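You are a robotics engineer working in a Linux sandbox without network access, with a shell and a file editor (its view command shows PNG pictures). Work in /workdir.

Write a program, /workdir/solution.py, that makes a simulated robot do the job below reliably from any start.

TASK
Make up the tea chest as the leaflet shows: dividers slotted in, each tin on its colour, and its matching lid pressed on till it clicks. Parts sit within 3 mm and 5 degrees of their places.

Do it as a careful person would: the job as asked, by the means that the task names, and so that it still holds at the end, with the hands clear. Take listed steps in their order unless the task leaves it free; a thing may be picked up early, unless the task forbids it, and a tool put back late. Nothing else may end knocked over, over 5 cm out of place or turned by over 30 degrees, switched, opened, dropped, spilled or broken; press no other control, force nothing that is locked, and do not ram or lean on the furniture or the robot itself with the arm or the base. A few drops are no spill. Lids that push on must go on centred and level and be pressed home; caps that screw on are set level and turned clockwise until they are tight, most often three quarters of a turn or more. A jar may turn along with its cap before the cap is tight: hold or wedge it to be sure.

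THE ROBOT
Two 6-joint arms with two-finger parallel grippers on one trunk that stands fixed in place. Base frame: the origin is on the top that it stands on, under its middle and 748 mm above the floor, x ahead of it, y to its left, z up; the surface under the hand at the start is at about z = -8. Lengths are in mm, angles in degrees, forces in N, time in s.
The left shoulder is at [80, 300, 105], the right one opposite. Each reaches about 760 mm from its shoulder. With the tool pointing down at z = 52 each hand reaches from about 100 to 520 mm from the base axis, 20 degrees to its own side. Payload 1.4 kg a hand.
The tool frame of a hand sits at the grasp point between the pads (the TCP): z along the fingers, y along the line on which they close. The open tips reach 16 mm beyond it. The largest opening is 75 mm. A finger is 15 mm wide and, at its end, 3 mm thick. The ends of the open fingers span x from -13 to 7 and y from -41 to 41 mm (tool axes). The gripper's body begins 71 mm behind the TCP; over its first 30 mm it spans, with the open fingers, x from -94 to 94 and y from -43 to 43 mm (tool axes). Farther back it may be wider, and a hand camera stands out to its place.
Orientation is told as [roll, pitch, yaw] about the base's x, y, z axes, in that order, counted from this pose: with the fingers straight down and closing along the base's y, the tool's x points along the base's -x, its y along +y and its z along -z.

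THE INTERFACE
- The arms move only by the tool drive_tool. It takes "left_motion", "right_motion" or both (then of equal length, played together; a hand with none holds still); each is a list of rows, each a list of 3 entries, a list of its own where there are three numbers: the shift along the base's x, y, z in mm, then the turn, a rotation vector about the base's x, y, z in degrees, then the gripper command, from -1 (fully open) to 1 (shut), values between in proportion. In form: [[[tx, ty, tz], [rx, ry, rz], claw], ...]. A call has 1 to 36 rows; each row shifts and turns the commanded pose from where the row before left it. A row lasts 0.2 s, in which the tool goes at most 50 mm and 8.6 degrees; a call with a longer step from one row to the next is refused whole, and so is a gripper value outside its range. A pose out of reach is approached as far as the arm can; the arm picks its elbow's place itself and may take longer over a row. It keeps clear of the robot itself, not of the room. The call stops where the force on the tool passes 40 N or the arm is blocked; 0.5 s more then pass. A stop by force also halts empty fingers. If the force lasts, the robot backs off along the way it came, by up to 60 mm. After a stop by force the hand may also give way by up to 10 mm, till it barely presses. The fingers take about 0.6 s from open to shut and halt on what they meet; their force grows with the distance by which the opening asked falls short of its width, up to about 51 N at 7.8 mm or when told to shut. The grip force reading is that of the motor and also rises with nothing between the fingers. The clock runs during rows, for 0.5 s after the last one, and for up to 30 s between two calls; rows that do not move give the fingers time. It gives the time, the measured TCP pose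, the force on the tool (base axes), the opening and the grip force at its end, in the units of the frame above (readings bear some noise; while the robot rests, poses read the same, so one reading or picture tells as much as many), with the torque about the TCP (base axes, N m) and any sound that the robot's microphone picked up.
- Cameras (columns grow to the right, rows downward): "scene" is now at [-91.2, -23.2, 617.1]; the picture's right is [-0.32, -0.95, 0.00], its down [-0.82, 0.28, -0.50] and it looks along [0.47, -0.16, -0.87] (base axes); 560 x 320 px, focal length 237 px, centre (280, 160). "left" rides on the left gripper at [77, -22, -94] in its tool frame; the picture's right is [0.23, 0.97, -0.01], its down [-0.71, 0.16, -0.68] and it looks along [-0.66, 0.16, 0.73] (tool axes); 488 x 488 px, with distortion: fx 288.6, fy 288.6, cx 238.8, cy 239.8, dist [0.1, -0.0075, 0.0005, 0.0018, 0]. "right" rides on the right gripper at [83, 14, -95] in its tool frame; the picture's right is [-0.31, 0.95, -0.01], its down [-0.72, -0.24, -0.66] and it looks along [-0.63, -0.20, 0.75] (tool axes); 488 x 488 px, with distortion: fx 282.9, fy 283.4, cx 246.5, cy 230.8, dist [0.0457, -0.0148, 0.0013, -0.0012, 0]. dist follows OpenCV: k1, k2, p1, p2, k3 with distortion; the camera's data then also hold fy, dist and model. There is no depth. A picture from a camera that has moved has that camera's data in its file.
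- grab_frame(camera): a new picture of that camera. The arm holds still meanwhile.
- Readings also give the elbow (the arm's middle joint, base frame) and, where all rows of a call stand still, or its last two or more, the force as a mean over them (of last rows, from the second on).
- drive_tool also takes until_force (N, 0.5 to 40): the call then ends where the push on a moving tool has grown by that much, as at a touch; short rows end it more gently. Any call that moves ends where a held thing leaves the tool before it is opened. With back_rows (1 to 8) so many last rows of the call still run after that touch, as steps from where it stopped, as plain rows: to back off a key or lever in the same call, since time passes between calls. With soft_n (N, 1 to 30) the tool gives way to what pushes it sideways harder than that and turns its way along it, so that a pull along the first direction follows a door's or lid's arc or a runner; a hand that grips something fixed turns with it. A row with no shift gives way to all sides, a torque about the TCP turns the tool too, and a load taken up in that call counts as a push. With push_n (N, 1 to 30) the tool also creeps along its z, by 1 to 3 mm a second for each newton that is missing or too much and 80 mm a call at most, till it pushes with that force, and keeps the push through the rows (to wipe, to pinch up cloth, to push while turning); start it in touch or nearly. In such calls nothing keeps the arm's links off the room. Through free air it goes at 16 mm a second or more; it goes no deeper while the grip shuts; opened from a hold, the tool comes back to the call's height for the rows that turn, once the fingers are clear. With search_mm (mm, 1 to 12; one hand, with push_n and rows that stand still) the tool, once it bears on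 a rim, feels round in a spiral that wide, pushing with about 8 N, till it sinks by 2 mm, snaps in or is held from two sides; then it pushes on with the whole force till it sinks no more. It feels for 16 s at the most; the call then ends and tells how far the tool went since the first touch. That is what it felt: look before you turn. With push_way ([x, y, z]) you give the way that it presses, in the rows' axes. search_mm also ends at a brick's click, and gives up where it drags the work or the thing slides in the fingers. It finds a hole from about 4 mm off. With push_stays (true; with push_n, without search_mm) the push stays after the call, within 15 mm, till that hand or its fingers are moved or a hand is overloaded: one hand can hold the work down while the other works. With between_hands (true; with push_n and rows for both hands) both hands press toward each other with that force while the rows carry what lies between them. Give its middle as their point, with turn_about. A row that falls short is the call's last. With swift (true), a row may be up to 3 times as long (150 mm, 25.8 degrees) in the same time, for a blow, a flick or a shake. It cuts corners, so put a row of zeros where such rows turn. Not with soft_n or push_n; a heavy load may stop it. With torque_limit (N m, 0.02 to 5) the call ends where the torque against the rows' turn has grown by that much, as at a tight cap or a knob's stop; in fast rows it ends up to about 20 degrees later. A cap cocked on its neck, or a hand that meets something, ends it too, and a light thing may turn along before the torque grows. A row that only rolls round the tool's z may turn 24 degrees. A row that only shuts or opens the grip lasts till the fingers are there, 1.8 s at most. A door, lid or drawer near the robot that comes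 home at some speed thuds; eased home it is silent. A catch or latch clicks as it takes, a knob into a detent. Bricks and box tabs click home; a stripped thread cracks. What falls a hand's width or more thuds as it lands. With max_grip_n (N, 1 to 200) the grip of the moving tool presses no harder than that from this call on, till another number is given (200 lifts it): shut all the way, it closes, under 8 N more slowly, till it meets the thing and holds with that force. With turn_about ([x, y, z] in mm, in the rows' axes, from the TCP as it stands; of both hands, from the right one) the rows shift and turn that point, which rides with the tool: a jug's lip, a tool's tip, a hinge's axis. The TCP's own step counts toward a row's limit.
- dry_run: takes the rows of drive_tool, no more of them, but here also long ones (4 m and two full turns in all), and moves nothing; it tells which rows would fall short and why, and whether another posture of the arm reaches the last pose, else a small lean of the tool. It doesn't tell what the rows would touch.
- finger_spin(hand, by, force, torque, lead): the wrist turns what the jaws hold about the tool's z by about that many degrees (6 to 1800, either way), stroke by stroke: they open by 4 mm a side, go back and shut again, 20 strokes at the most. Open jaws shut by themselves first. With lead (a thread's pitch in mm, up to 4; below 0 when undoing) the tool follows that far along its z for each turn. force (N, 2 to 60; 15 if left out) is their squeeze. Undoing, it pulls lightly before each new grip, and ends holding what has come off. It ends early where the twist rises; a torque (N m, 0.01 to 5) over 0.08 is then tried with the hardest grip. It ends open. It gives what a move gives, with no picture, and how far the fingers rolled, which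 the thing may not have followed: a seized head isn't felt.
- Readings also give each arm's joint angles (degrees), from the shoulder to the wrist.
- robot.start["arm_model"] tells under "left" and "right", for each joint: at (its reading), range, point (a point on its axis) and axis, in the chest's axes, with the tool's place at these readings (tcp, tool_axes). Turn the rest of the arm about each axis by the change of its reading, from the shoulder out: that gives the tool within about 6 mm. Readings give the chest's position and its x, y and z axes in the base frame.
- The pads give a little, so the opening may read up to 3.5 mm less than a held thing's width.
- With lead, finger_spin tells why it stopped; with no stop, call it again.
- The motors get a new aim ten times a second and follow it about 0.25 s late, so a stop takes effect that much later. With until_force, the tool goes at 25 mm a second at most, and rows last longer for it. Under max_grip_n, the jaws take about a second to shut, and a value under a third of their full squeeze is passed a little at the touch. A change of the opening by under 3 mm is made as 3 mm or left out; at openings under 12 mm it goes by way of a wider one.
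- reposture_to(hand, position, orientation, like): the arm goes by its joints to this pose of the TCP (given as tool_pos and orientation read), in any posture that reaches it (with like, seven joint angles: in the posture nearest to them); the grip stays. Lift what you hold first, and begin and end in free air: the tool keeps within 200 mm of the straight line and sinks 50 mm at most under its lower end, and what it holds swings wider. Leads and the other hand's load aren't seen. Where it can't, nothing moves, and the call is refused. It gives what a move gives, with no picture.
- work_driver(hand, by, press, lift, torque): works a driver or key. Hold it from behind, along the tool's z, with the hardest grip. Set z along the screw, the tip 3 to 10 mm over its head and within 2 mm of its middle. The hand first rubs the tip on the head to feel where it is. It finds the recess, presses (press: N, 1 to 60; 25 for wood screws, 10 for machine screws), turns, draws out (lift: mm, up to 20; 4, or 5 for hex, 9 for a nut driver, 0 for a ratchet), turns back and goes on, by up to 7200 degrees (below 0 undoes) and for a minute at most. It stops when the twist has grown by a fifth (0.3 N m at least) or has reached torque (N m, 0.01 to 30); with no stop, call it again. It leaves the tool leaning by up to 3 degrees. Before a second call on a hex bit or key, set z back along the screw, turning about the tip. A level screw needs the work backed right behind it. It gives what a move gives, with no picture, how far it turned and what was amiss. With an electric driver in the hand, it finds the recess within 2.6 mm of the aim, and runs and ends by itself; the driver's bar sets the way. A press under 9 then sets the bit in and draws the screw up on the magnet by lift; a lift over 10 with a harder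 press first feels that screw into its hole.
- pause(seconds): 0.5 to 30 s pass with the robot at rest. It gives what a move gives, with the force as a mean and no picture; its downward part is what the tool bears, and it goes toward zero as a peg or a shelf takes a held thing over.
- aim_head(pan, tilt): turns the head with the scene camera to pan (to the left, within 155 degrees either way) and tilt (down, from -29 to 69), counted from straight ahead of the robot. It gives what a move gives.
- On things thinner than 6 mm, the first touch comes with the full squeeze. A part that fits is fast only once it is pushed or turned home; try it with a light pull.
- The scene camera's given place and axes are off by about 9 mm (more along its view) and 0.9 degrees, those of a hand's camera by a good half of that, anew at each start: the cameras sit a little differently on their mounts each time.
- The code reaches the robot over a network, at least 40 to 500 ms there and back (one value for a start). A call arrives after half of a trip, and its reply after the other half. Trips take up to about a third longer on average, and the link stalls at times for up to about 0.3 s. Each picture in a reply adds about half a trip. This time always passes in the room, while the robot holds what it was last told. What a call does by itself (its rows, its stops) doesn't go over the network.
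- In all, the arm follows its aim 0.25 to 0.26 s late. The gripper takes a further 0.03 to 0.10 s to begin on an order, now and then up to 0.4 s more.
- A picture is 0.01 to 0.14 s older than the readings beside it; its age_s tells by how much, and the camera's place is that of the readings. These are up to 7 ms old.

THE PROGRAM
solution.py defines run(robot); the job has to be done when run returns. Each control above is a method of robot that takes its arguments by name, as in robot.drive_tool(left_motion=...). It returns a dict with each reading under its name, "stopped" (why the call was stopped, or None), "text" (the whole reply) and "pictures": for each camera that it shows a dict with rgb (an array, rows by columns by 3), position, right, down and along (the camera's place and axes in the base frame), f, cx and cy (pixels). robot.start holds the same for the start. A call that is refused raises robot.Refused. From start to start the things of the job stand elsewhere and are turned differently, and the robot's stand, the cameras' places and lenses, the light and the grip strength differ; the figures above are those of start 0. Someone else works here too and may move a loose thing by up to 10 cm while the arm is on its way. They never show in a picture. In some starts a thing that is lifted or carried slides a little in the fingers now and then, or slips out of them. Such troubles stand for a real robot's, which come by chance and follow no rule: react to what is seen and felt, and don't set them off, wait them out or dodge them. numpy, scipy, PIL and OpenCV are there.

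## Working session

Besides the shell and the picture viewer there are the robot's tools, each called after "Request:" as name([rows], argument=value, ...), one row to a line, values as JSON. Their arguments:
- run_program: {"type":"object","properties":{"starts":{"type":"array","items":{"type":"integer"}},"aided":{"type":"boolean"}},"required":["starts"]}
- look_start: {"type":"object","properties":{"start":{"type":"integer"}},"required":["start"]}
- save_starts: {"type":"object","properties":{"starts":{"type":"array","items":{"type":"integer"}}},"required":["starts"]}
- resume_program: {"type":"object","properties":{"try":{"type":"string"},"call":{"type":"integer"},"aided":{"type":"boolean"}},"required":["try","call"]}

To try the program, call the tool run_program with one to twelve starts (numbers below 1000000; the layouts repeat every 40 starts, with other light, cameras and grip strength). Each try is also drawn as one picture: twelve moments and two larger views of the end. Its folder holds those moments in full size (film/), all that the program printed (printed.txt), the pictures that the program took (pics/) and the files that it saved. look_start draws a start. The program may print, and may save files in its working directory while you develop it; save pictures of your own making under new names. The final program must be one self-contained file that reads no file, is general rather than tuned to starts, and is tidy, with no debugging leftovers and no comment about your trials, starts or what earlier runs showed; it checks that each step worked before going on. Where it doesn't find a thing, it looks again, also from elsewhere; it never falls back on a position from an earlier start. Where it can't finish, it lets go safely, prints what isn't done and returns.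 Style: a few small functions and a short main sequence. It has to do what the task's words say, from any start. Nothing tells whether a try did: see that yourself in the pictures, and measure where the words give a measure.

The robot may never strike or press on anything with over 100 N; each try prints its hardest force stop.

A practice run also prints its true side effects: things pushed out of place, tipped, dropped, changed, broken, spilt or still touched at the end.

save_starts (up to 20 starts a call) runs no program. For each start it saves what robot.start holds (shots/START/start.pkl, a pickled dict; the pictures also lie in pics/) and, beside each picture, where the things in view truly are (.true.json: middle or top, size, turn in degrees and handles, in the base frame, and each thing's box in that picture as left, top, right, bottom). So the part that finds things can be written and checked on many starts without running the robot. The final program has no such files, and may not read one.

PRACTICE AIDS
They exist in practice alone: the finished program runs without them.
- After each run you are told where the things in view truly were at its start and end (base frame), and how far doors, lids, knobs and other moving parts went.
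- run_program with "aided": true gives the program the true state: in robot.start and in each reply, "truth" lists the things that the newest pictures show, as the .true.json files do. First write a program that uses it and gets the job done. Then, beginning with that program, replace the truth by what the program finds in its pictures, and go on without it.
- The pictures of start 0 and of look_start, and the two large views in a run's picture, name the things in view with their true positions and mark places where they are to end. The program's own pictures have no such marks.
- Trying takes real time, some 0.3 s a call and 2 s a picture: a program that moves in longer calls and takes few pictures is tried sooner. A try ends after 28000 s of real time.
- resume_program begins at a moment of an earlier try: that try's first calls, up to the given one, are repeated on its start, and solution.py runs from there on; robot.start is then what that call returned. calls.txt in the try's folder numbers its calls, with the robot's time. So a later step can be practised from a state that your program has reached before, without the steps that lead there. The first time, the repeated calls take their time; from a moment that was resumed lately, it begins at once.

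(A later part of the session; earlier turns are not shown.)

```bash
cd /workdir/src; cat s1_geo.py s2_vis.py
```

```text
"""Makes up the tea chest: slots the dividers in, sets each tin on its colour and presses its lid on.

The head camera finds the parts. The hand cameras fit edge models of the chest and of the parts to their pictures,
which calibrates the arms and guides every grasp and every insertion. Lengths are in mm, angles in radians."""
import copy
import itertools

import cv2
import numpy as np
from scipy.optimize import least_squares, linear_sum_assignment
from scipy.spatial.transform import Rotation

DEGREE = np.pi / 180
UP = np.array([0.0, 0.0, 1.0])
DOWN = np.diag([-1.0, 1.0, -1.0])
RANDOM = np.random.default_rng(0)


class Setback(Exception):
    """A step did not work out; the job goes on from a fresh look."""


# ---------------------------------------------------------------- geometry

def turn(vector):
    return Rotation.from_rotvec(np.reshape(vector, (-1, 3))).as_matrix().reshape(np.shape(vector) + (3,))


def rotvec(axes):
    return Rotation.from_matrix(axes).as_rotvec()


def rx(angle):
    return turn(np.multiply.outer(angle, [1.0, 0.0, 0.0]))


def ry(angle):
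    return turn(np.multiply.outer(angle, [0.0, 1.0, 0.0]))


def rz(angle):
    return turn(np.multiply.outer(angle, UP))


def frame(position=(0, 0, 0), axes=np.eye(3)):
    """A 4 x 4 pose, or a stack of them."""
    pose = np.zeros(np.broadcast_shapes(np.shape(position)[:-1], np.shape(axes)[:-2]) + (4, 4))
    pose[..., :3, :3], pose[..., :3, 3], pose[..., 3, 3] = axes, position, 1.0
    return pose


def move(pose, points):
    return np.asarray(points, float) @ pose[:3, :3].T + pose[:3, 3]


def undo(pose):
    return np.linalg.inv(pose)


def length(vector):
    return np.linalg.norm(vector, axis=-1)


def unit(vector):
    return vector / (length(vector)[..., None] + 1e-12)


def raised(pose, height):
    return frame(height * UP) @ pose


def nudged(pose, twist):
    """The pose shifted by twist[:3] and turned about its own origin by twist[3:]."""
    return frame(pose[:3, 3] + twist[:3], turn(twist[3:]) @ pose[:3, :3])


def offset(pose, goal):
    """The twist that nudges pose to goal."""
    return np.r_[goal[:3, 3] - pose[:3, 3], rotvec(goal[:3, :3] @ pose[:3, :3].T)]


def lean(pose):
    return np.arccos(np.clip(pose[2, 2], -1, 1))


def lattice(*ranges):
    return np.stack(np.meshgrid(*ranges), -1).reshape(-1, len(ranges)).astype(float)


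def block(low, high):
    """A solid is (whether it is round about its z, its pose, its half sizes)."""
    return False, frame(np.add(low, high) / 2), np.abs(np.subtract(high, low)) / 2


def drum(radius, low, high, x=0.0, y=0.0):
    return True, frame((x, y, (low + high) / 2)), np.array([radius, radius, (high - low) / 2])


def hidden(eye, points, solids, grow=0.0):
    """Which of the points lie behind one of the solids."""
    behind = np.zeros(len(points), bool)
    for is_round, pose, half in solids:
        half = half + grow
        start = (eye - pose[:3, 3]) @ pose[:3, :3]
        way = (points - eye) @ pose[:3, :3] + 1e-9
        enter, leave = (-np.sign(way) * half - start) / way, (np.sign(way) * half - start) / way
        if is_round:
            square = (way[:, :2] ** 2).sum(1)
            middle = -way[:, :2] @ start[:2] / square
            chord = np.sqrt(np.maximum(middle ** 2 - (start[:2] @ start[:2] - half[0] ** 2) / square, 0))
            enter[:, 0], leave[:, 0] = middle - chord, middle + chord
        behind |= np.maximum(enter.max(1), 0) < np.minimum(leave.min(1), 1)
    return behind


def distance(points, solids, far=100.0):
    """How far each point is from the nearest solid, up to far; below zero inside."""
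    nearest = np.full(points.shape[:-1], far, float)
    low, high = points.reshape(-1, 3).min(0, initial=1e9) - far, points.reshape(-1, 3).max(0, initial=-1e9) + far
    for is_round, pose, half in solids:
        extent = np.abs(pose[:3, :3]) @ half
        if (pose[:3, 3] + extent < low).any() or (pose[:3, 3] - extent > high).any():
            continue
        x, y, z = np.moveaxis(np.abs((points - pose[:3, 3]) @ pose[:3, :3]), -1, 0)
        beyond = np.array([np.hypot(x, y) - half[0], z - half[2]] if is_round else [x - half[0], y - half[1], z - half[2]])
        nearest = np.minimum(nearest, np.sqrt((np.maximum(beyond, 0) ** 2).sum(0)) + np.minimum(beyond.max(0), 0))
    return nearest


# ---------------------------------------------------------------- the robot's build

SIDE = {"left": 1.0, "right": -1.0}
UPPER_ARM, FOREARM, WRIST = 264.0, 252.24, 74.0
CRANK = np.array([44.0, 0.0, 166.3])
JOINT_LOW = np.array([-148, -88, 6, -74.2, -88, -118]) * DEGREE
JOINT_HIGH = np.array([148, 118, 161.2, 101.7, 88, 118]) * DEGREE
FULL_OPENING = 75.0
# A finger from tip to root in the tool frame: z, x of its back edge, thickness. Its front is at FINGER_FRONT.
FINGER = np.array([[16, -4.9, 3.0], [-10.4, -29.8, 7.5], [-35, -50.7, 17.5], [-50, -65, 23.7], [-66, -95, 25]])
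FINGER_FRONT = 6.3


def arm_base(hand):
    return np.array([60.0, 300.0 * SIDE[hand], 105.0])


def forward(hand, q):
    """Tool pose, joint places and joint axes for the joints (swing, shoulder, elbow, pitch, tilt, roll)."""
    swing = rz(q[..., 0])
    places = [arm_base(hand) + reach * swing[..., 0] for reach in (0.0, 20.0)]
    for joint, link_length in enumerate((UPPER_ARM, FOREARM, WRIST)):
        link = swing @ ry(q[..., 1:joint + 2].sum(-1))
        places.append(places[-1] + link[..., 2] * link_length)
    tool = link @ rx(q[..., 4]) @ rz(q[..., 5])
    axes = [swing[..., 2]] + [swing[..., 1]] * 3 + [link[..., 0], tool[..., 2]]
    return frame(places[-1] + tool @ CRANK, tool), np.stack(places + places[-1:], -2), np.stack(axes, -2)


def inverse(hand, tool):
    """The joints for a tool pose, elbow up; beyond reach the elbow comes out straight."""
    wrist = tool[..., :3, 3] - tool[..., :3, :3] @ CRANK - arm_base(hand)
    swing = np.arctan2(wrist[..., 1], wrist[..., 0])
    axes = rz(-swing) @ tool[..., :3, :3]
    pitch = np.arctan2(axes[..., 0, 2], axes[..., 2, 2]) % (2 * np.pi)
    out, up = length(wrist[..., :2]) - 20 - WRIST * np.sin(pitch), wrist[..., 2] - WRIST * np.cos(pitch)
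    elbow = np.arccos(np.clip((out ** 2 + up ** 2 - UPPER_ARM ** 2 - FOREARM ** 2) / (2 * UPPER_ARM * FOREARM), -1, 1))
    shoulder = np.arctan2(out, up) - np.arctan2(FOREARM * np.sin(elbow), UPPER_ARM + FOREARM * np.cos(elbow))
    tilt, roll = -np.arcsin(np.clip(axes[..., 1, 2], -1, 1)), np.arctan2(axes[..., 1, 0], axes[..., 1, 1])
    return np.stack([swing, shoulder, elbow, pitch - shoulder - elbow, tilt, roll], -1)


def jacobian(hand, q, point):
    """The twist of a point that rides on the tool, per turn of each joint."""
    _, places, axes = forward(hand, q)
    return np.hstack([np.cross(axes, point - places), axes]).T


def read_pose(reply, hand):
    axes = Rotation.from_euler("xyz", reply[hand + "_orientation"], degrees=True).as_matrix()
    return frame(reply[hand + "_tool_pos"], axes @ DOWN)


def read_joints(reply, hand):
    """The motor angles, sharpened by the tool position, which is given in finer steps."""
    angle, side = reply[hand + "_joint angles"], SIDE[hand]
    q = DEGREE * np.array([-side * angle[0], angle[1], angle[3] - 13.76, angle[4] + 13.76,
                           side * (90 - angle[5]), -side * angle[6]])
    point = forward(hand, q)[0][:3, 3]
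    lever = jacobian(hand, q, point)[:3]
    return q + lever.T @ np.linalg.solve(lever @ lever.T + 170.0 ** 2 * np.eye(3), reply[hand + "_tool_pos"] - point)


def finger_balls(opening):
    """Balls (x, y, z, radius) in the tool frame that stand for the fingers."""
    balls = []
    for z, count in ((14.4, 3), (8, 3), (0, 4), (-10, 4), (-22, 4), (-35, 4), (-50, 4)):
        back, thickness = (np.interp(-z, -FINGER[:, 0], FINGER[:, column]) for column in (1, 2))
        balls += [(x, side * (opening + thickness) / 2, z, thickness / 2) for side in (1, -1)
                  for x in np.linspace(back + thickness / 2, FINGER_FRONT - thickness / 2, count)]
    return np.array(balls)


def hand_balls(opening, camera):
    """Balls for the rest of the hand: finger carriages, body, camera and its bracket."""
    balls = [(x, side * (opening / 2 + 14), -71, 10) for x in (-3, -30, -58, -85) for side in (1, -1)]
    balls += [(x, y, -86, 16) for x in (-14, -44, -76) for y in (-34, 0, 34)]
    balls += [(-44, 0, z, 33) for z in (-110, -140, -170)]
    return np.array(balls + [(*camera, 20), (45, camera[1] / 2, -106, 12), (10, 0, -112, 12)])


def link_balls(hand, q):
    """Balls for the arm's links in the base frame, as centres and radii."""
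    _, places, axes = forward(hand, q)
    centres = [places[..., joint, :] + share * (places[..., joint + 1, :] - places[..., joint, :])
               for joint in (1, 2) for share in np.linspace(0, 1, 7)]
    centres += [places[..., 4, :] - reach * axes[..., 4, :] for reach in (0, 45)]
    return np.stack(centres, -2), np.array([45, 36, 33, 33, 36, 48, 55, 75, 70, 60, 50, 42, 42, 45, 42, 40])
from s1_geo import *  #DEV


# ---------------------------------------------------------------- pictures and edge models

class View:
    """A picture without lens distortion, with the pose of its camera and a mask of the usable pixels."""

    def __init__(self, picture):
        self.focal = np.array([picture["f"], picture.get("fy", picture["f"])])
        self.centre = np.array([picture["cx"], picture["cy"]]) - 0.5
        lens = np.array([[self.focal[0], 0, self.centre[0]], [0, self.focal[1], self.centre[1]], [0, 0, 1]])
        rows, columns = picture["rgb"].shape[:2]
        u, v = cv2.initUndistortRectifyMap(lens, np.array(picture.get("dist", np.zeros(5)), float), None, lens,
                                           (columns, rows), cv2.CV_32FC1)
        self.rgb = cv2.remap(np.float32(picture["rgb"]) / 255, u, v, cv2.INTER_CUBIC,
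                             borderMode=cv2.BORDER_REPLICATE).clip(0, 1)
        self.lab = cv2.GaussianBlur(cv2.cvtColor(self.rgb, cv2.COLOR_RGB2Lab), (0, 0), 0.6)
        self.usable = np.float32((u > 2) & (v > 2) & (u < columns - 3) & (v < rows - 3))
        axes = np.array([picture["right"], picture["down"], picture["along"]]).T
        self.pose = frame(picture["position"], turn(rotvec(axes)))

    @property
    def eye(self):
        return self.pose[:3, 3]

    def project(self, points):
        local = (points - self.eye) @ self.pose[:3, :3]
        return local[..., :2] / np.maximum(local[..., 2:], 1.0) * self.focal + self.centre

    def shows(self, points):
        return sample(self.usable, self.project(points)) > 0.99

    def hull(self, points):
        """A mask of the pixels that the convex hull of the points covers."""
        corners = cv2.convexHull(np.int32(self.project(points).clip(-9999, 9999).round()))
        return cv2.fillConvexPoly(np.zeros(self.usable.shape, np.uint8), corners, 1)

    def mask_solids(self, solids):
        pixels = lattice(np.arange(0, self.usable.shape[1], 4), np.arange(0, self.usable.shape[0], 4)) + 1.5
        far = move(self.pose, 900 * np.c_[(pixels - self.centre) / self.focal, np.ones(len(pixels))])
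        covered = np.uint8(hidden(self.eye, far, solids)).reshape(-1, (self.usable.shape[1] + 3) // 4)
        self.usable *= 1 - cv2.resize(covered, self.usable.shape[::-1], interpolation=cv2.INTER_NEAREST)

    def mask_own_hand(self, tool, opening):
        sections = [[(x, opening / 2 + y, z) for x in (back, FINGER_FRONT) for y in (0, thickness)]
                    for z, back, thickness in np.vstack([FINGER, [-85, -95, 27]])]
        parts = [np.array(a + b) * [1, side, 1] for a, b in zip(sections, sections[1:]) for side in (1, -1)]
        parts.append(np.array(list(itertools.product((-95, 6), (-55, 55), (-66, -140)))))
        covered = np.max([self.hull(move(tool, part)) for part in parts], 0)
        self.usable *= 1 - cv2.dilate(covered, np.ones((7, 7), np.uint8))


def sample(image, pixels):
    """Bilinear values of the image at pixels[..., (column, row)]; zero outside."""
    flat = np.float32(np.clip(pixels, -9, 9999)).reshape(-1, 2)
    padded = np.resize(flat, (len(flat) // 1024 + 1, 1024, 2))
    values = cv2.remap(image, padded, None, cv2.INTER_LINEAR).reshape((-1,) + image.shape[2:])
    return values[:len(flat)].reshape(np.shape(pixels)[:-1] + image.shape[2:])


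def line(start, end, step=2.0, sign=0):
    """Edge samples are rows of point, tangent and sign: 1 or -1 if it is brighter or darker on its right, else 0."""
    start, way = np.array(start, float), np.subtract(end, start)
    count = max(1, int(length(way) / step))
    return np.hstack([start + np.outer((np.arange(count) + 0.5) / count, way), np.tile([*unit(way), sign], (count, 1))])


def loop(corners, step=2.0, sign=0):
    return np.vstack([line(a, b, step, sign) for a, b in zip(corners, np.roll(corners, -1, 0))])


def oblong(half_x, half_y, z, step=3.0, x=0.0, sign=0):
    return loop([(x + a * half_x, b * half_y, z) for a, b in ((1, 1), (-1, 1), (-1, -1), (1, -1))], step, sign)


def ring(centre, radius, count=56, sign=0):
    angle = np.arange(count) * 2 * np.pi / count
    cos, sin, zero = np.cos(angle), np.sin(angle), np.zeros(count)
    return np.c_[centre + radius * np.c_[cos, sin, zero], -sin, cos, zero, zero + sign]


def flanks(eye, radius, low, high):
    """The two straight edges that a cylinder about z shows to the eye."""
    bearing, spread = np.arctan2(eye[1], eye[0]), np.arccos(radius / max(length(eye[:2]), radius))
    return np.vstack([line(rz(a) @ [radius, 0, low], rz(a) @ [radius, 0, high]) for a in (bearing + spread, bearing - spread)])


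def carried(pose, edges):
    return np.hstack([move(pose, edges[:, :3]), edges[:, 3:6] @ pose[:3, :3].T, edges[:, 6:]])


def finger_edges(opening):
    """The outline of both fingers as their camera sees it, in the tool frame."""
    path = np.array([[-50.7, 2.2, -35], [-29.6, 1, -10], [-4.9, -0.3, 16], [6.3, -0.3, 16],
                     [6.3, 2.9, 15.6], [6.3, 7.5, -10.4], [6.6, 23.7, -50]]) + [0, opening / 2, -2.3]
    return np.vstack([line(a * [1, side, 1], b * [1, side, 1]) for side in (1, -1) for a, b in zip(path, path[1:])])


def edge_normals(view, edges):
    along = unit(view.project(edges[:, :3] + 0.1 * edges[:, 3:6]) - view.project(edges[:, :3]))
    return np.c_[-along[:, 1], along[:, 0]]


def edge_peaks(view, edges, reach):
    """Looks across each edge sample, half a pixel at a time: places and strengths of the colour steps."""
    normal = edge_normals(view, edges)[:, None]
    steps = np.arange(-2 * reach - 2, 2 * reach + 3) / 2
    across = view.project(edges[:, :3])[:, None] + steps[:, None] * normal
    profile = sum(sample(view.lab, across + normal[..., ::-1] * [k, -k]) for k in (-1.2, 0.0, 1.2)) / 3
    change = profile[:, 2:] - profile[:, :-2]
    slope = length(change) * (change[..., 0] * edges[:, 6:] >= 0)
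    before, here, after = slope[:, :-2], slope[:, 1:-1], slope[:, 2:]
    usable = sample(view.usable, across[:, 2:-2]) > 0.99
    strength = here ** 2 / (here ** 2 + 2.0 ** 2) * ((here > before) & (here >= after) & usable)
    place = steps[2:-2] + np.clip(0.25 * (after - before) / np.maximum(2 * here - before - after, 1e-6), -0.25, 0.25)
    return place, strength, usable


def edge_shifts(view, edges, pivot):
    """How far each edge sample moves across itself, in pixels, for a twist about the pivot."""
    points, normal = edges[:, :3], edge_normals(view, edges)
    moved = view.project(points[:, None] + 0.1 * np.eye(3)) - view.project(points)[:, None]
    shift = (moved * normal[:, None]).sum(2) / 0.1
    return np.hstack([shift, np.cross(points - pivot, shift)])


def best_guess(view, edges, shifts, state, extent):
    """Searches about the state, this many standard deviations wide, for the best match of all edges at once."""
    spread = extent * length(shifts)
    reach = int(np.clip(3 * np.percentile(spread, 80), 5, 70))
    _, strength, usable = edge_peaks(view, edges, reach)
    guesses = RANDOM.normal(size=(2500, len(state))) * np.linspace(0, 1.4, 2500)[:, None] ** 0.6 * extent
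    for width in np.geomspace(np.clip(np.median(spread) / 3, 1.0, 5.0), 0.9, 6):
        kernel = np.exp(-0.5 * (np.arange(-int(5 * width), int(5 * width) + 1) / 2 / width) ** 2)
        padded = np.pad(strength ** (2 * width), ((0, 0), (len(kernel) // 2,) * 2))
        table = np.max([k * padded[:, i:i + strength.shape[1]] for i, k in enumerate(kernel)], 0)
        table = np.pad((table - table.mean(1, keepdims=True)) * usable, ((0, 0), (1, 1)))
        cells = np.clip(2 * (guesses @ shifts.T + reach) + 1.5, 0, table.shape[1] - 1).astype(int)
        score = table[np.arange(len(edges)), cells].mean(1) - 0.004 * ((state + guesses) ** 2).sum(1)
        best = guesses[np.argsort(-score)[:40]]
        blur = np.linalg.cholesky(undo(shifts.T @ shifts / len(edges) / (0.6 * width) ** 2 + 3 * np.eye(len(state))))
        guesses = np.vstack([best, np.repeat(best, 25, 0) + RANDOM.normal(size=(1000, len(state))) @ blur.T])
    return state + best[0]


def refine(view, outline, pose, doubt, state):
    """Draws the model's edges to the nearest ones in the picture; gives the state and the share of edges found."""
    for width in (1.8, 1.3, 1.0, 0.8, 0.7):
        now = nudged(pose, doubt @ state)
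        edges = outline(now)
        edges = edges[view.shows(edges[:, :3])]
        if len(edges) < 12:
            return state, 0.0
        place, strength, _ = edge_peaks(view, edges, int(2.5 * width) + 1)
        pull = strength * np.exp(-0.5 * (place / width) ** 2)
        error, weight = place[np.arange(len(edges)), pull.argmax(1)], pull.max(1)
        shifts = edge_shifts(view, edges, now[:3, 3]) @ doubt
        weighted = shifts.T * weight / width ** 2
        state = state + np.linalg.solve(weighted @ shifts + np.eye(len(state)), weighted @ error - state)
    return state, weight.mean() - 0.002 * state @ state


def fit(view, outline, pose, doubt, rounds=3, enough=0.75):
    """Moves a model till its edges lie on those in the picture; gives its pose and the share of edges found.

    outline(pose) gives the visible edge samples. The columns of doubt are twists of one standard deviation."""
    best, share = np.zeros(doubt.shape[1]), 0.0
    for attempt in range(rounds):
        state = best * (attempt % 4 != 3)
        now = nudged(pose, doubt @ state)
        edges = outline(now)
        edges = edges[(np.abs(view.project(edges[:, :3]) - view.centre) < view.centre + 20).all(1)]
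        if len(edges) < 12 or (attempt > 1 and share > enough):
            break
        edges = edges[::len(edges) // 350 + 1]
        state = best_guess(view, edges, edge_shifts(view, edges, now[:3, 3]) @ doubt, state, (1.0, 0.4, 0.7, 1.3)[attempt % 4])
        best, share = max((best, share), refine(view, outline, pose, doubt, state), key=lambda result: result[1])
    return nudged(pose, doubt @ best), share


def doubt_of(shift, degrees, lever=np.zeros(3), axes=np.eye(3)):
    """Twists for unknown shifts along the axes and turns about them; lever leads from the pivot to the model."""
    twists = np.kron(np.eye(2), axes)
    twists[:3, 3:] = np.cross(axes.T, lever).T
    return twists * np.r_[np.ones(3) * shift, np.ones(3) * degrees * DEGREE]
```

```bash
cd /workdir/src; cat s3_parts.py s4_find.py
```

```text
from s2_vis import *  #DEV


# ---------------------------------------------------------------- the kit
# Sizes are nominal; Thing.scale holds the measured size of this kit. The chest's frame lies in the middle of its
# floor, x to the back and y to the left. A part's frame lies in the middle of its foot, x along a divider.

PITCH, INNER_X, INNER_Y, WALL, RIM = 57.0, 54.9, 111.9, 7.05, 31.8
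BOARD, TABLE, BOARD_X, BOARD_HALF = -6.0, -16.2, -54.0, (156.0, 368.0)
DIVIDER_HALF, DIVIDER_HEIGHT, DIVIDER_THICK = {"long": 110.6, "short": 53.6}, 37.8, 4.7
TIN_RADIUS, TIN_BODY, TIN_HEIGHT, NECK_RADIUS, MOUTH_RADIUS = 20.7, 47.4, 56.6, 19.9, 18.6
LID_RADIUS, LID_HEIGHT, LID_SEAT = 21.5, 12.4, 47.9
CELLS = [(x * PITCH, y * PITCH) for x in (0.5, -0.5) for y in (-1.5, -0.5, 0.5, 1.5)]
DOTS = [np.array([x + 5.12, y, 0.0]) for x, y in CELLS]
RACK_FEET = [(-111, side * 79) for side in (1, -1)] + [(-159, y + side * 31) for y in (-138, 0, 138) for side in (1, -1)]


def chest_shape():
    outer_x, outer_y = INNER_X + WALL, INNER_Y + WALL
    solids = [block((-INNER_X, -INNER_Y, BOARD), (INNER_X, INNER_Y, 0))]
    edges = [oblong(INNER_X, INNER_Y, 0, sign=-1), oblong(INNER_X, INNER_Y, RIM), oblong(outer_x, outer_y, RIM),
             oblong(outer_x, outer_y, BOARD, 6.0, sign=1)]
    edges += [ring(dot, 12.18, 24) for dot in DOTS]
    for side in (1, -1):
        solids += [block((side * INNER_X, -outer_y, BOARD), (side * outer_x, outer_y, RIM)),
                   block((-outer_x, side * INNER_Y, BOARD), (outer_x, side * outer_y, RIM)),
                   block((-6.8, side * (INNER_Y - 4.8), 0), (6.8, side * (INNER_Y + 1), RIM + 0.2))]
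        solids += [block((side * (INNER_X - 4.8), y - 6.8, 0), (side * (INNER_X + 1), y + 6.8, RIM + 0.2))
                   for y in (-PITCH, 0, PITCH)]
        edges += [line((side * outer_x, y, BOARD), (side * outer_x, y, RIM)) for y in (outer_y, -outer_y)]
    return solids, np.vstack(edges)


def divider_shape(kind):
    end, top, half = DIVIDER_HALF[kind], DIVIDER_HEIGHT, DIVIDER_THICK / 2
    notch = [(-4.3, 0), (-2.8, 4), (-2.8, top / 2), (2.8, top / 2), (2.8, 4), (4.3, 0)]
    cuts, cut_side = ((-PITCH, 0, PITCH), top) if kind == "long" else ((0,), 0.0)
    face = [(-end, top), (-end, 0)] + [(cut + x, z) for cut in cuts for x, z in notch] + [(end, 0), (end, top)]
    face = [(x, abs(cut_side - z)) for x, z in face]
    edges = [loop([(x, y, z) for x, z in face]) for y in (half, -half)]
    edges += [line((x, -half, z), (x, half, z), 1.0) for x, z in face if abs(cut_side - z) != 4]
    limits = [-end] + [cut + side * 2.8 for cut in cuts for side in (-1, 1)] + [end]
    solids = [block((a, -half, 0), (b, half, top)) for a, b in zip(limits[::2], limits[1::2])]
    return solids + [block((-end, -half, top - cut_side), (end, half, top / 2))], np.vstack(edges)


def tin_shape():
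    edges = [ring(0 * UP, TIN_RADIUS), ring(TIN_BODY * UP, NECK_RADIUS + 0.3), ring(TIN_HEIGHT * UP, MOUTH_RADIUS, 80, 1)]
    return [drum(TIN_RADIUS, 0, TIN_BODY), drum(NECK_RADIUS, 0, TIN_HEIGHT)], np.vstack(edges)


def lid_shape():
    return [drum(LID_RADIUS, 0, LID_HEIGHT)], np.vstack([ring(z * UP, LID_RADIUS, 72) for z in (0, LID_HEIGHT)])


SHAPES = {"chest": chest_shape(), "long": divider_shape("long"), "short": divider_shape("short"),
          "tin": tin_shape(), "lid": lid_shape()}
ROUND = {"tin": (TIN_RADIUS, 0, TIN_BODY), "lid": (LID_RADIUS, 0, LID_HEIGHT)}
HEIGHT = {"chest": RIM, "long": DIVIDER_HEIGHT, "short": DIVIDER_HEIGHT, "tin": TIN_HEIGHT, "lid": LID_HEIGHT}


class Thing:
    """The chest or one of its parts, with its pose in the base frame."""
    scale = 1.0

    def __init__(self, kind, pose, score=0.0):
        self.kind, self.pose, self.score = kind, pose, score
        self.readings, self.sure = np.full(9, 1e-3), False

    @property
    def misfits(self):
        """How badly it matches each colour: readings holds their weighted sums and the sum of the weights."""
        return self.readings[:-1] / self.readings[-1]

    @property
    def height(self):
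        return HEIGHT[self.kind] * self.scale

    @property
    def width(self):
        return (2 * ROUND[self.kind][0] if self.kind in ROUND else DIVIDER_THICK) * self.scale

    @property
    def middle(self):
        return move(self.pose, UP * self.height / 2)

    def at(self, points):
        return move(self.pose, np.multiply(points, self.scale))

    def local(self, points):
        return move(undo(self.pose), points) / self.scale

    def solids(self, shape=None):
        return [(is_round, self.pose @ frame(pose[:3, 3] * self.scale, pose[:3, :3]), half * self.scale)
                for is_round, pose, half in shape or SHAPES[self.kind][0]]

    def cloud(self):
        return self.at(SHAPES[self.kind][1][::3, :3])

    def edges(self, eye, screens=()):
        """The edge samples that show from the eye, past the thing itself and the screening solids."""
        solids, edges = SHAPES[self.kind]
        local_eye = self.local(eye)
        if self.kind in ROUND:
            edges = np.vstack([edges, flanks(local_eye, *ROUND[self.kind])])
        edges = edges[~hidden(local_eye, edges[:, :3], solids, -0.1)]
        edges = carried(self.pose, np.c_[edges[:, :3] * self.scale, edges[:, 3:]])
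        return edges[~hidden(eye, edges[:, :3], screens, 0.3)]

    def posed(self, pose):
        twin = copy.copy(self)
        twin.pose = pose
        return twin

    def fitted(self, view, doubt, screens=(), rounds=3):
        """A copy of the thing where the picture shows it, scored by the share of its edges that were found."""
        pose, share = fit(view, lambda guess: self.posed(guess).edges(view.eye, screens), self.pose, doubt, rounds)
        found = self.posed(pose)
        found.score = share
        return found


def solids_of(things):
    return [solid for thing in things for solid in thing.solids()]
from s3_parts import *  #DEV


# ---------------------------------------------------------------- finding things

COLOURS = ["red", "orange", "yellow", "green", "blue", "purple", "white", "black"]
# Chroma and brightness of these paints on the side of a standing tin; see tint.
PAINTS = [0.65, 0.68, 0.76, 0.36, 0.45, 0.28, 0.05, 0.02] * np.exp(1j * np.radians([3, 29, 49, 120, -147, -76, 40, 40]))
SHADES = np.array([-0.88, -0.68, -0.53, -0.97, -0.85, -0.75, -0.2, -1.15])
WOOD_HUE = 39 * DEGREE


def find_chest(view):
    """Searches the head camera's picture for the pale floor within dark walls, then fits the chest's edges."""
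    solids = SHAPES["chest"][0]
    floor = lattice([-5, 15, 48], np.linspace(-100, 100, 15), [0])
    groups = [(floor, 1.0)] + [(oblong(INNER_X + out, INNER_Y + out, z, 12.0)[:, :3], light) for out, z, light in
                               ((3.5, 32, 0.1), (0, 18, 0.0), (7, 16, 0.0), (18, -5, 0.5), (45, -5, 0.6))]
    pattern = np.vstack([np.c_[points, np.full(len(points), light)] for points, light in groups])
    pattern = pattern[~hidden(np.array([-490.0, 0, 610]), pattern[:, :3], solids, -0.1)]
    places, yaws = lattice(np.arange(250, 600, 7), np.arange(-420, 421, 7), [10]), np.arange(-50, 51, 5) * DEGREE
    brightness, matches = cv2.GaussianBlur(view.lab[..., 0], (0, 0), 1.0), []
    for yaw in yaws:
        seen = sample(brightness, view.project(places[:, None] + pattern[:, :3] @ rz(yaw).T))
        matches.append(unit(seen - seen.mean(1, keepdims=True)) @ unit(pattern[:, 3] - pattern[:, 3].mean()))
    best_yaw, best_place = np.unravel_index(np.argmax(matches), np.shape(matches))
    chest = Thing("chest", frame(places[best_place], rz(yaws[best_yaw])))
    along_view = np.r_[25 * unit(chest.middle - view.eye), 0, 0, 0]
    return chest.fitted(view, np.c_[doubt_of(4, np.array([0.7, 0.7, 2])), along_view])


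def board_margin(local):
    """How far points in the chest's frame lie inside the edge of the board."""
    return (BOARD_HALF - np.abs(local[..., :2] - [BOARD_X, 0])).min(-1)


def on_ground(chest, local):
    return chest.at(np.concatenate([local[..., :2], np.where(board_margin(local) > 0, BOARD, TABLE)[..., None]], -1))


def board_grey(view, chest):
    """The colour in which this camera renders the grey board."""
    points = chest.at(lattice(np.arange(-195, 95, 10), np.r_[-350:-130:10, 135:350:10], [BOARD]))
    return np.median(sample(view.rgb, view.project(points[view.shows(points)])), 0)


def tint(view, rgb):
    """Chroma, as a complex number, and brightness of colours in this view, both relative to the board."""
    red, green, blue = np.moveaxis(np.log((rgb / view.grey + 0.08) / 1.08), -1, 0)
    return red - (green + blue) / 2 + 0.866j * (green - blue), (red + green + blue) / 3


def tin_band(tin, eye, heights):
    """Points on the side of the tin that faces the eye: a row for each height."""
    local = tin.local(eye)
    around = rz(np.arctan2(local[1], local[0]) + np.linspace(-1, 1, 9))[..., 0] * TIN_RADIUS
    return tin.at(around + np.multiply.outer(heights, UP)[:, None])


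def colour_misfits(view, points, vividness=1.3, light=0.65):
    """How badly the points match each of COLOURS; paint that faces up looks more vivid and lighter than PAINTS."""
    chroma, brightness = tint(view, sample(view.rgb, view.project(points)))
    size = np.abs(PAINTS) * vividness
    error = (np.median(chroma.real) + 1j * np.median(chroma.imag)) * np.exp(-1j * np.angle(PAINTS)) - size
    errors = error.real / (0.05 + 0.25 * size), error.imag / (0.05 + 0.04 * size), (np.median(brightness) - SHADES - light) / 0.3
    return 3 * np.log1p(np.square(errors).sum(0) / 6)


def read_colour(view, thing, screens=()):
    """Adds what this picture tells of the thing's colour. Seen at a grazing angle, the paint fades."""
    along = unit(thing.local(view.eye) - HEIGHT[thing.kind] / 2 * UP)[2]
    if thing.kind == "tin":
        points = tin_band(thing, view.eye, np.array([7, 39, 41.5, 44])).reshape(-1, 3)
        fade, upward = np.clip(4 * abs(along) - 3, 0, 1) ** 1.5, 0.6 * np.sin(lean(thing.pose))
    else:
        points = thing.at(lattice(*[np.linspace(-11, 11, 4)] * 2, [LID_HEIGHT * (along > 0)]))
        fade, upward = np.clip(1.2 - 2 * abs(along), 0, 1), 1.0
    shown = view.shows(points) & ~hidden(view.eye, points, screens, 1.5)
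    if thing.kind in ROUND and shown.sum() > 5:
        weight = (1.02 - fade) ** 2 * shown.mean() * 250 / length(view.eye - thing.middle)
        misfits = colour_misfits(view, points[shown], (1 - 0.66 * fade) * (1 + 0.35 * upward), 0.45 * fade + 0.65 * upward)
        thing.readings = thing.readings + np.r_[misfits, 1] * weight


def flipped(thing):
    return thing.posed(thing.pose @ frame(thing.height * UP, rx(np.pi)))


def right_way_round(view, tin):
    """Of the two ways in which a tin may lie, the one that has the same paint at its foot and below its neck."""
    def mismatch(guess):
        bands = tin_band(guess, view.eye, np.array([3, 6, TIN_BODY - 6, TIN_BODY - 3]))
        lab = sample(view.lab, view.project(bands))
        return length(lab[:2] - lab[2:]).mean()
    return min((tin, flipped(tin)), key=mismatch)


def stencil(kind):
    """Outline samples of a part about its middle, as seen from the side of +x, +y and +z."""
    top = HEIGHT[kind] / 2
    if kind in ROUND:
        radius = ROUND[kind][0]
        foot = ring(-top * UP, radius, 20)
        edges = [ring(top * UP, radius - 1.5 * (kind == "tin"), 20), foot[foot[:, 0] > 0]]
        return np.vstack(edges + [line((0, y, -top), (0, y, top), 7.0) for y in (radius, -radius)])
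    end, half = DIVIDER_HALF[kind], DIVIDER_THICK / 2
    edges = [line((-end, -s * half, s * top), (end, -s * half, s * top), end / 6.5) for s in (1, -1)]
    return np.vstack(edges + [line((s * end, -s * half, -top), (s * end, -s * half, top), 6.0) for s in (1, -1)])


def ways_to_rest(kind):
    """The heights that the middle of a loose part may have, each with the axes that go with it."""
    count = {"lid": 10, "tin": 14, "short": 24, "long": 48}[kind]
    yaws = rz(np.arange(count) * np.pi / count)
    return [(HEIGHT[kind] / 2, yaws[:1] if kind in ROUND else yaws), (Thing(kind, None).width / 2, yaws @ rx(np.pi / 2))]


class Finder:
    """Searches one picture for parts."""

    def __init__(self, view):
        self.view = view
        lab = cv2.GaussianBlur(view.lab, (0, 0), 0.8)
        du, dv = (cv2.Sobel(lab, cv2.CV_32F, *order, scale=1 / 8) for order in ((1, 0), (0, 1)))
        tensor = cv2.GaussianBlur(np.dstack([(du * du).sum(2), (du * dv).sum(2), (dv * dv).sum(2)]), (0, 0), 1.3)
        self.contrast = np.dstack([tensor / (tensor[..., :1] + tensor[..., 2:] + 1.3 ** 2), view.usable])
        self.busy = cv2.blur(self.contrast[..., 0] + self.contrast[..., 2], (75, 75))
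        chroma, brightness = tint(view, cv2.GaussianBlur(view.rgb, (0, 0), 1.0))
        chroma = chroma * np.exp(-1j * WOOD_HUE)
        brown = np.abs(chroma.imag) < 0.04 + 0.22 * chroma.real
        self.wood = cv2.dilate(np.float32(brown & (chroma.real > 0.25)), np.ones((3, 3)))
        self.tea = np.float32(brown & (np.abs(chroma.real - 0.3) < 0.2) & (brightness < -0.2))

    def outline_scores(self, kind, places, axes):
        """How well the edges of a part with these axes match the picture if its middle is at each of the places."""
        edges, eye = STENCILS[kind], (self.view.eye - places) @ axes
        if kind in ROUND:
            facing = axes @ rz(np.arctan2(eye[:, 1], eye[:, 0])) * np.c_[np.ones((len(eye), 2)), np.sign(eye[:, 2])][:, None]
        else:
            facing = axes * np.sign(eye)[:, None]
        pixels, ahead = (self.view.project(places[:, None] + Thing.scale * local @ facing.transpose(0, 2, 1))
                         for local in (edges[:, :3], edges[:, :3] + edges[:, 3:6]))
        u, v = np.moveaxis(unit(ahead - pixels), -1, 0)
        uu, uv, vv, usable = np.moveaxis(sample(self.contrast, pixels), -1, 0)
        across = uu * v * v - 2 * uv * u * v + vv * u * u
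        return ((1.5 * across - 0.5 * (uu + vv)) * usable + 0.3 * (1 - usable)).mean(1)

    def material(self, kind, places, axes):
        """The share of a divider that looks like wood, of a tin's mouth that looks like tea, or of a lid that doesn't."""
        if kind in DIVIDER_HALF:
            image, points = self.wood, lattice(np.linspace(-0.92, 0.92, 12) * DIVIDER_HALF[kind], [0], [-8, 12])
        elif kind == "tin" and axes[2, 2] > 0.7:
            image, points = self.tea, ring((TIN_HEIGHT / 2 - 2) * UP, 9, 6)[:, :3]
        elif kind == "lid":
            image, points = 1 - self.tea, ring(0 * UP, 9, 6)[:, :3]
        else:
            return np.ones(len(places))
        pixels = self.view.project(places[:, None] + Thing.scale * points @ axes.T)
        return np.maximum(sample(image, pixels), 0.7 * (1 - sample(self.view.usable, pixels))).mean(1)

    def guesses(self, kind, ground, count):
        """The best matches for one kind of part that rests on any of the ground points."""
        found = []
        for height, turns in ways_to_rest(kind):
            places = ground + height * Thing.scale * UP
            places = places[self.view.shows(places)]
            places = places[sample(self.busy if kind in ROUND else self.wood, self.view.project(places)) > 0.08]
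            for axes in turns:
                likely = places[self.material(kind, places, axes) > 0.7]
                if len(likely):
                    scores = self.outline_scores(kind, likely, axes)
                    found += [(score, place, axes) for score, place in zip(scores[scores > 0.5], likely[scores > 0.5])]
        kept = []
        for score, place, axes in sorted(found, key=lambda match: -match[0])[:600]:
            if not any(length(place - other.middle) < 22 and abs(axes[2, 2] - other.pose[2, 2]) < 0.5 for other in kept):
                kept.append(Thing(kind, frame(place - axes[:, 2] * HEIGHT[kind] * Thing.scale / 2, axes), score))
        return kept[:count]


STENCILS = {kind: stencil(kind) for kind in ("long", "short", "tin", "lid")}


def resting_fit(view, thing, shift, screens=(), may_lean=True):
    """Fits a part that rests on something level or, if that matches much better, leans on an edge."""
    lever = thing.pose[:3, 3] - thing.middle
    found = thing.fitted(view, doubt_of(np.array([shift, shift, 0.5]), np.array([0.5, 0.5, 4]), lever), screens, 2)
    if may_lean and found.score < 0.78:
        leaning = thing.fitted(view, doubt_of(np.array([shift, shift, 1.5]), np.array([9, 9, 4]), lever), screens, 5)
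        if leaning.score > found.score + 0.05:
            return leaning
    return found


def runs_on(view, divider):
    """Whether the long edges of a supposed divider go on past one of its ends."""
    end, half = DIVIDER_HALF[divider.kind], DIVIDER_THICK / 2
    upper = sorted(lattice([0], [-half, half], [0, DIVIDER_HEIGHT]), key=lambda corner: -divider.at(corner)[2])[:2]
    for side in (1, -1):
        edges = np.vstack([line(divider.at(c + [side * (end + 6), 0, 0]), divider.at(c + [side * (end + 20), 0, 0])) for c in upper])
        if edge_peaks(view, edges, 1)[1].max(1).mean() > 0.62:
            return True
    return False


def well_seen(view, thing):
    """Whether the thing lies within the picture and shows enough of its shape to be told from others."""
    way = unit(thing.local(view.eye) - HEIGHT[thing.kind] / 2 * UP)
    if thing.kind in ROUND:
        return view.shows(thing.cloud()).mean() > 0.9 and (abs(way[2]) < 0.97 if thing.kind == "tin" else abs(way[2]) > 0.45)
    ends = thing.at(lattice([-1.03, 1.03], [0], [0.2, 0.9]) * [DIVIDER_HALF[thing.kind], 0, DIVIDER_HEIGHT])
    return view.shows(thing.cloud()).mean() > 0.7 and view.shows(ends).all() and abs(way[1]) > 0.15


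def fixtures(chest):
    """Solids for the leaflet, the arms' feet and the head's pole."""
    leaflet = chest.solids([(False, frame((116, 0, TABLE), ry(30 * DEGREE)) @ frame((10, 0, 160)), np.array([10, 222, 160]))])
    feet = [solid for y in (300, -300) for solid in (block((14, y - 110, -30), (98, y + 110, 20)), drum(52, -30, 150, 60, y))]
    return leaflet + feet + [drum(52, -30, 25), drum(32, -30, 600, -8)]
```

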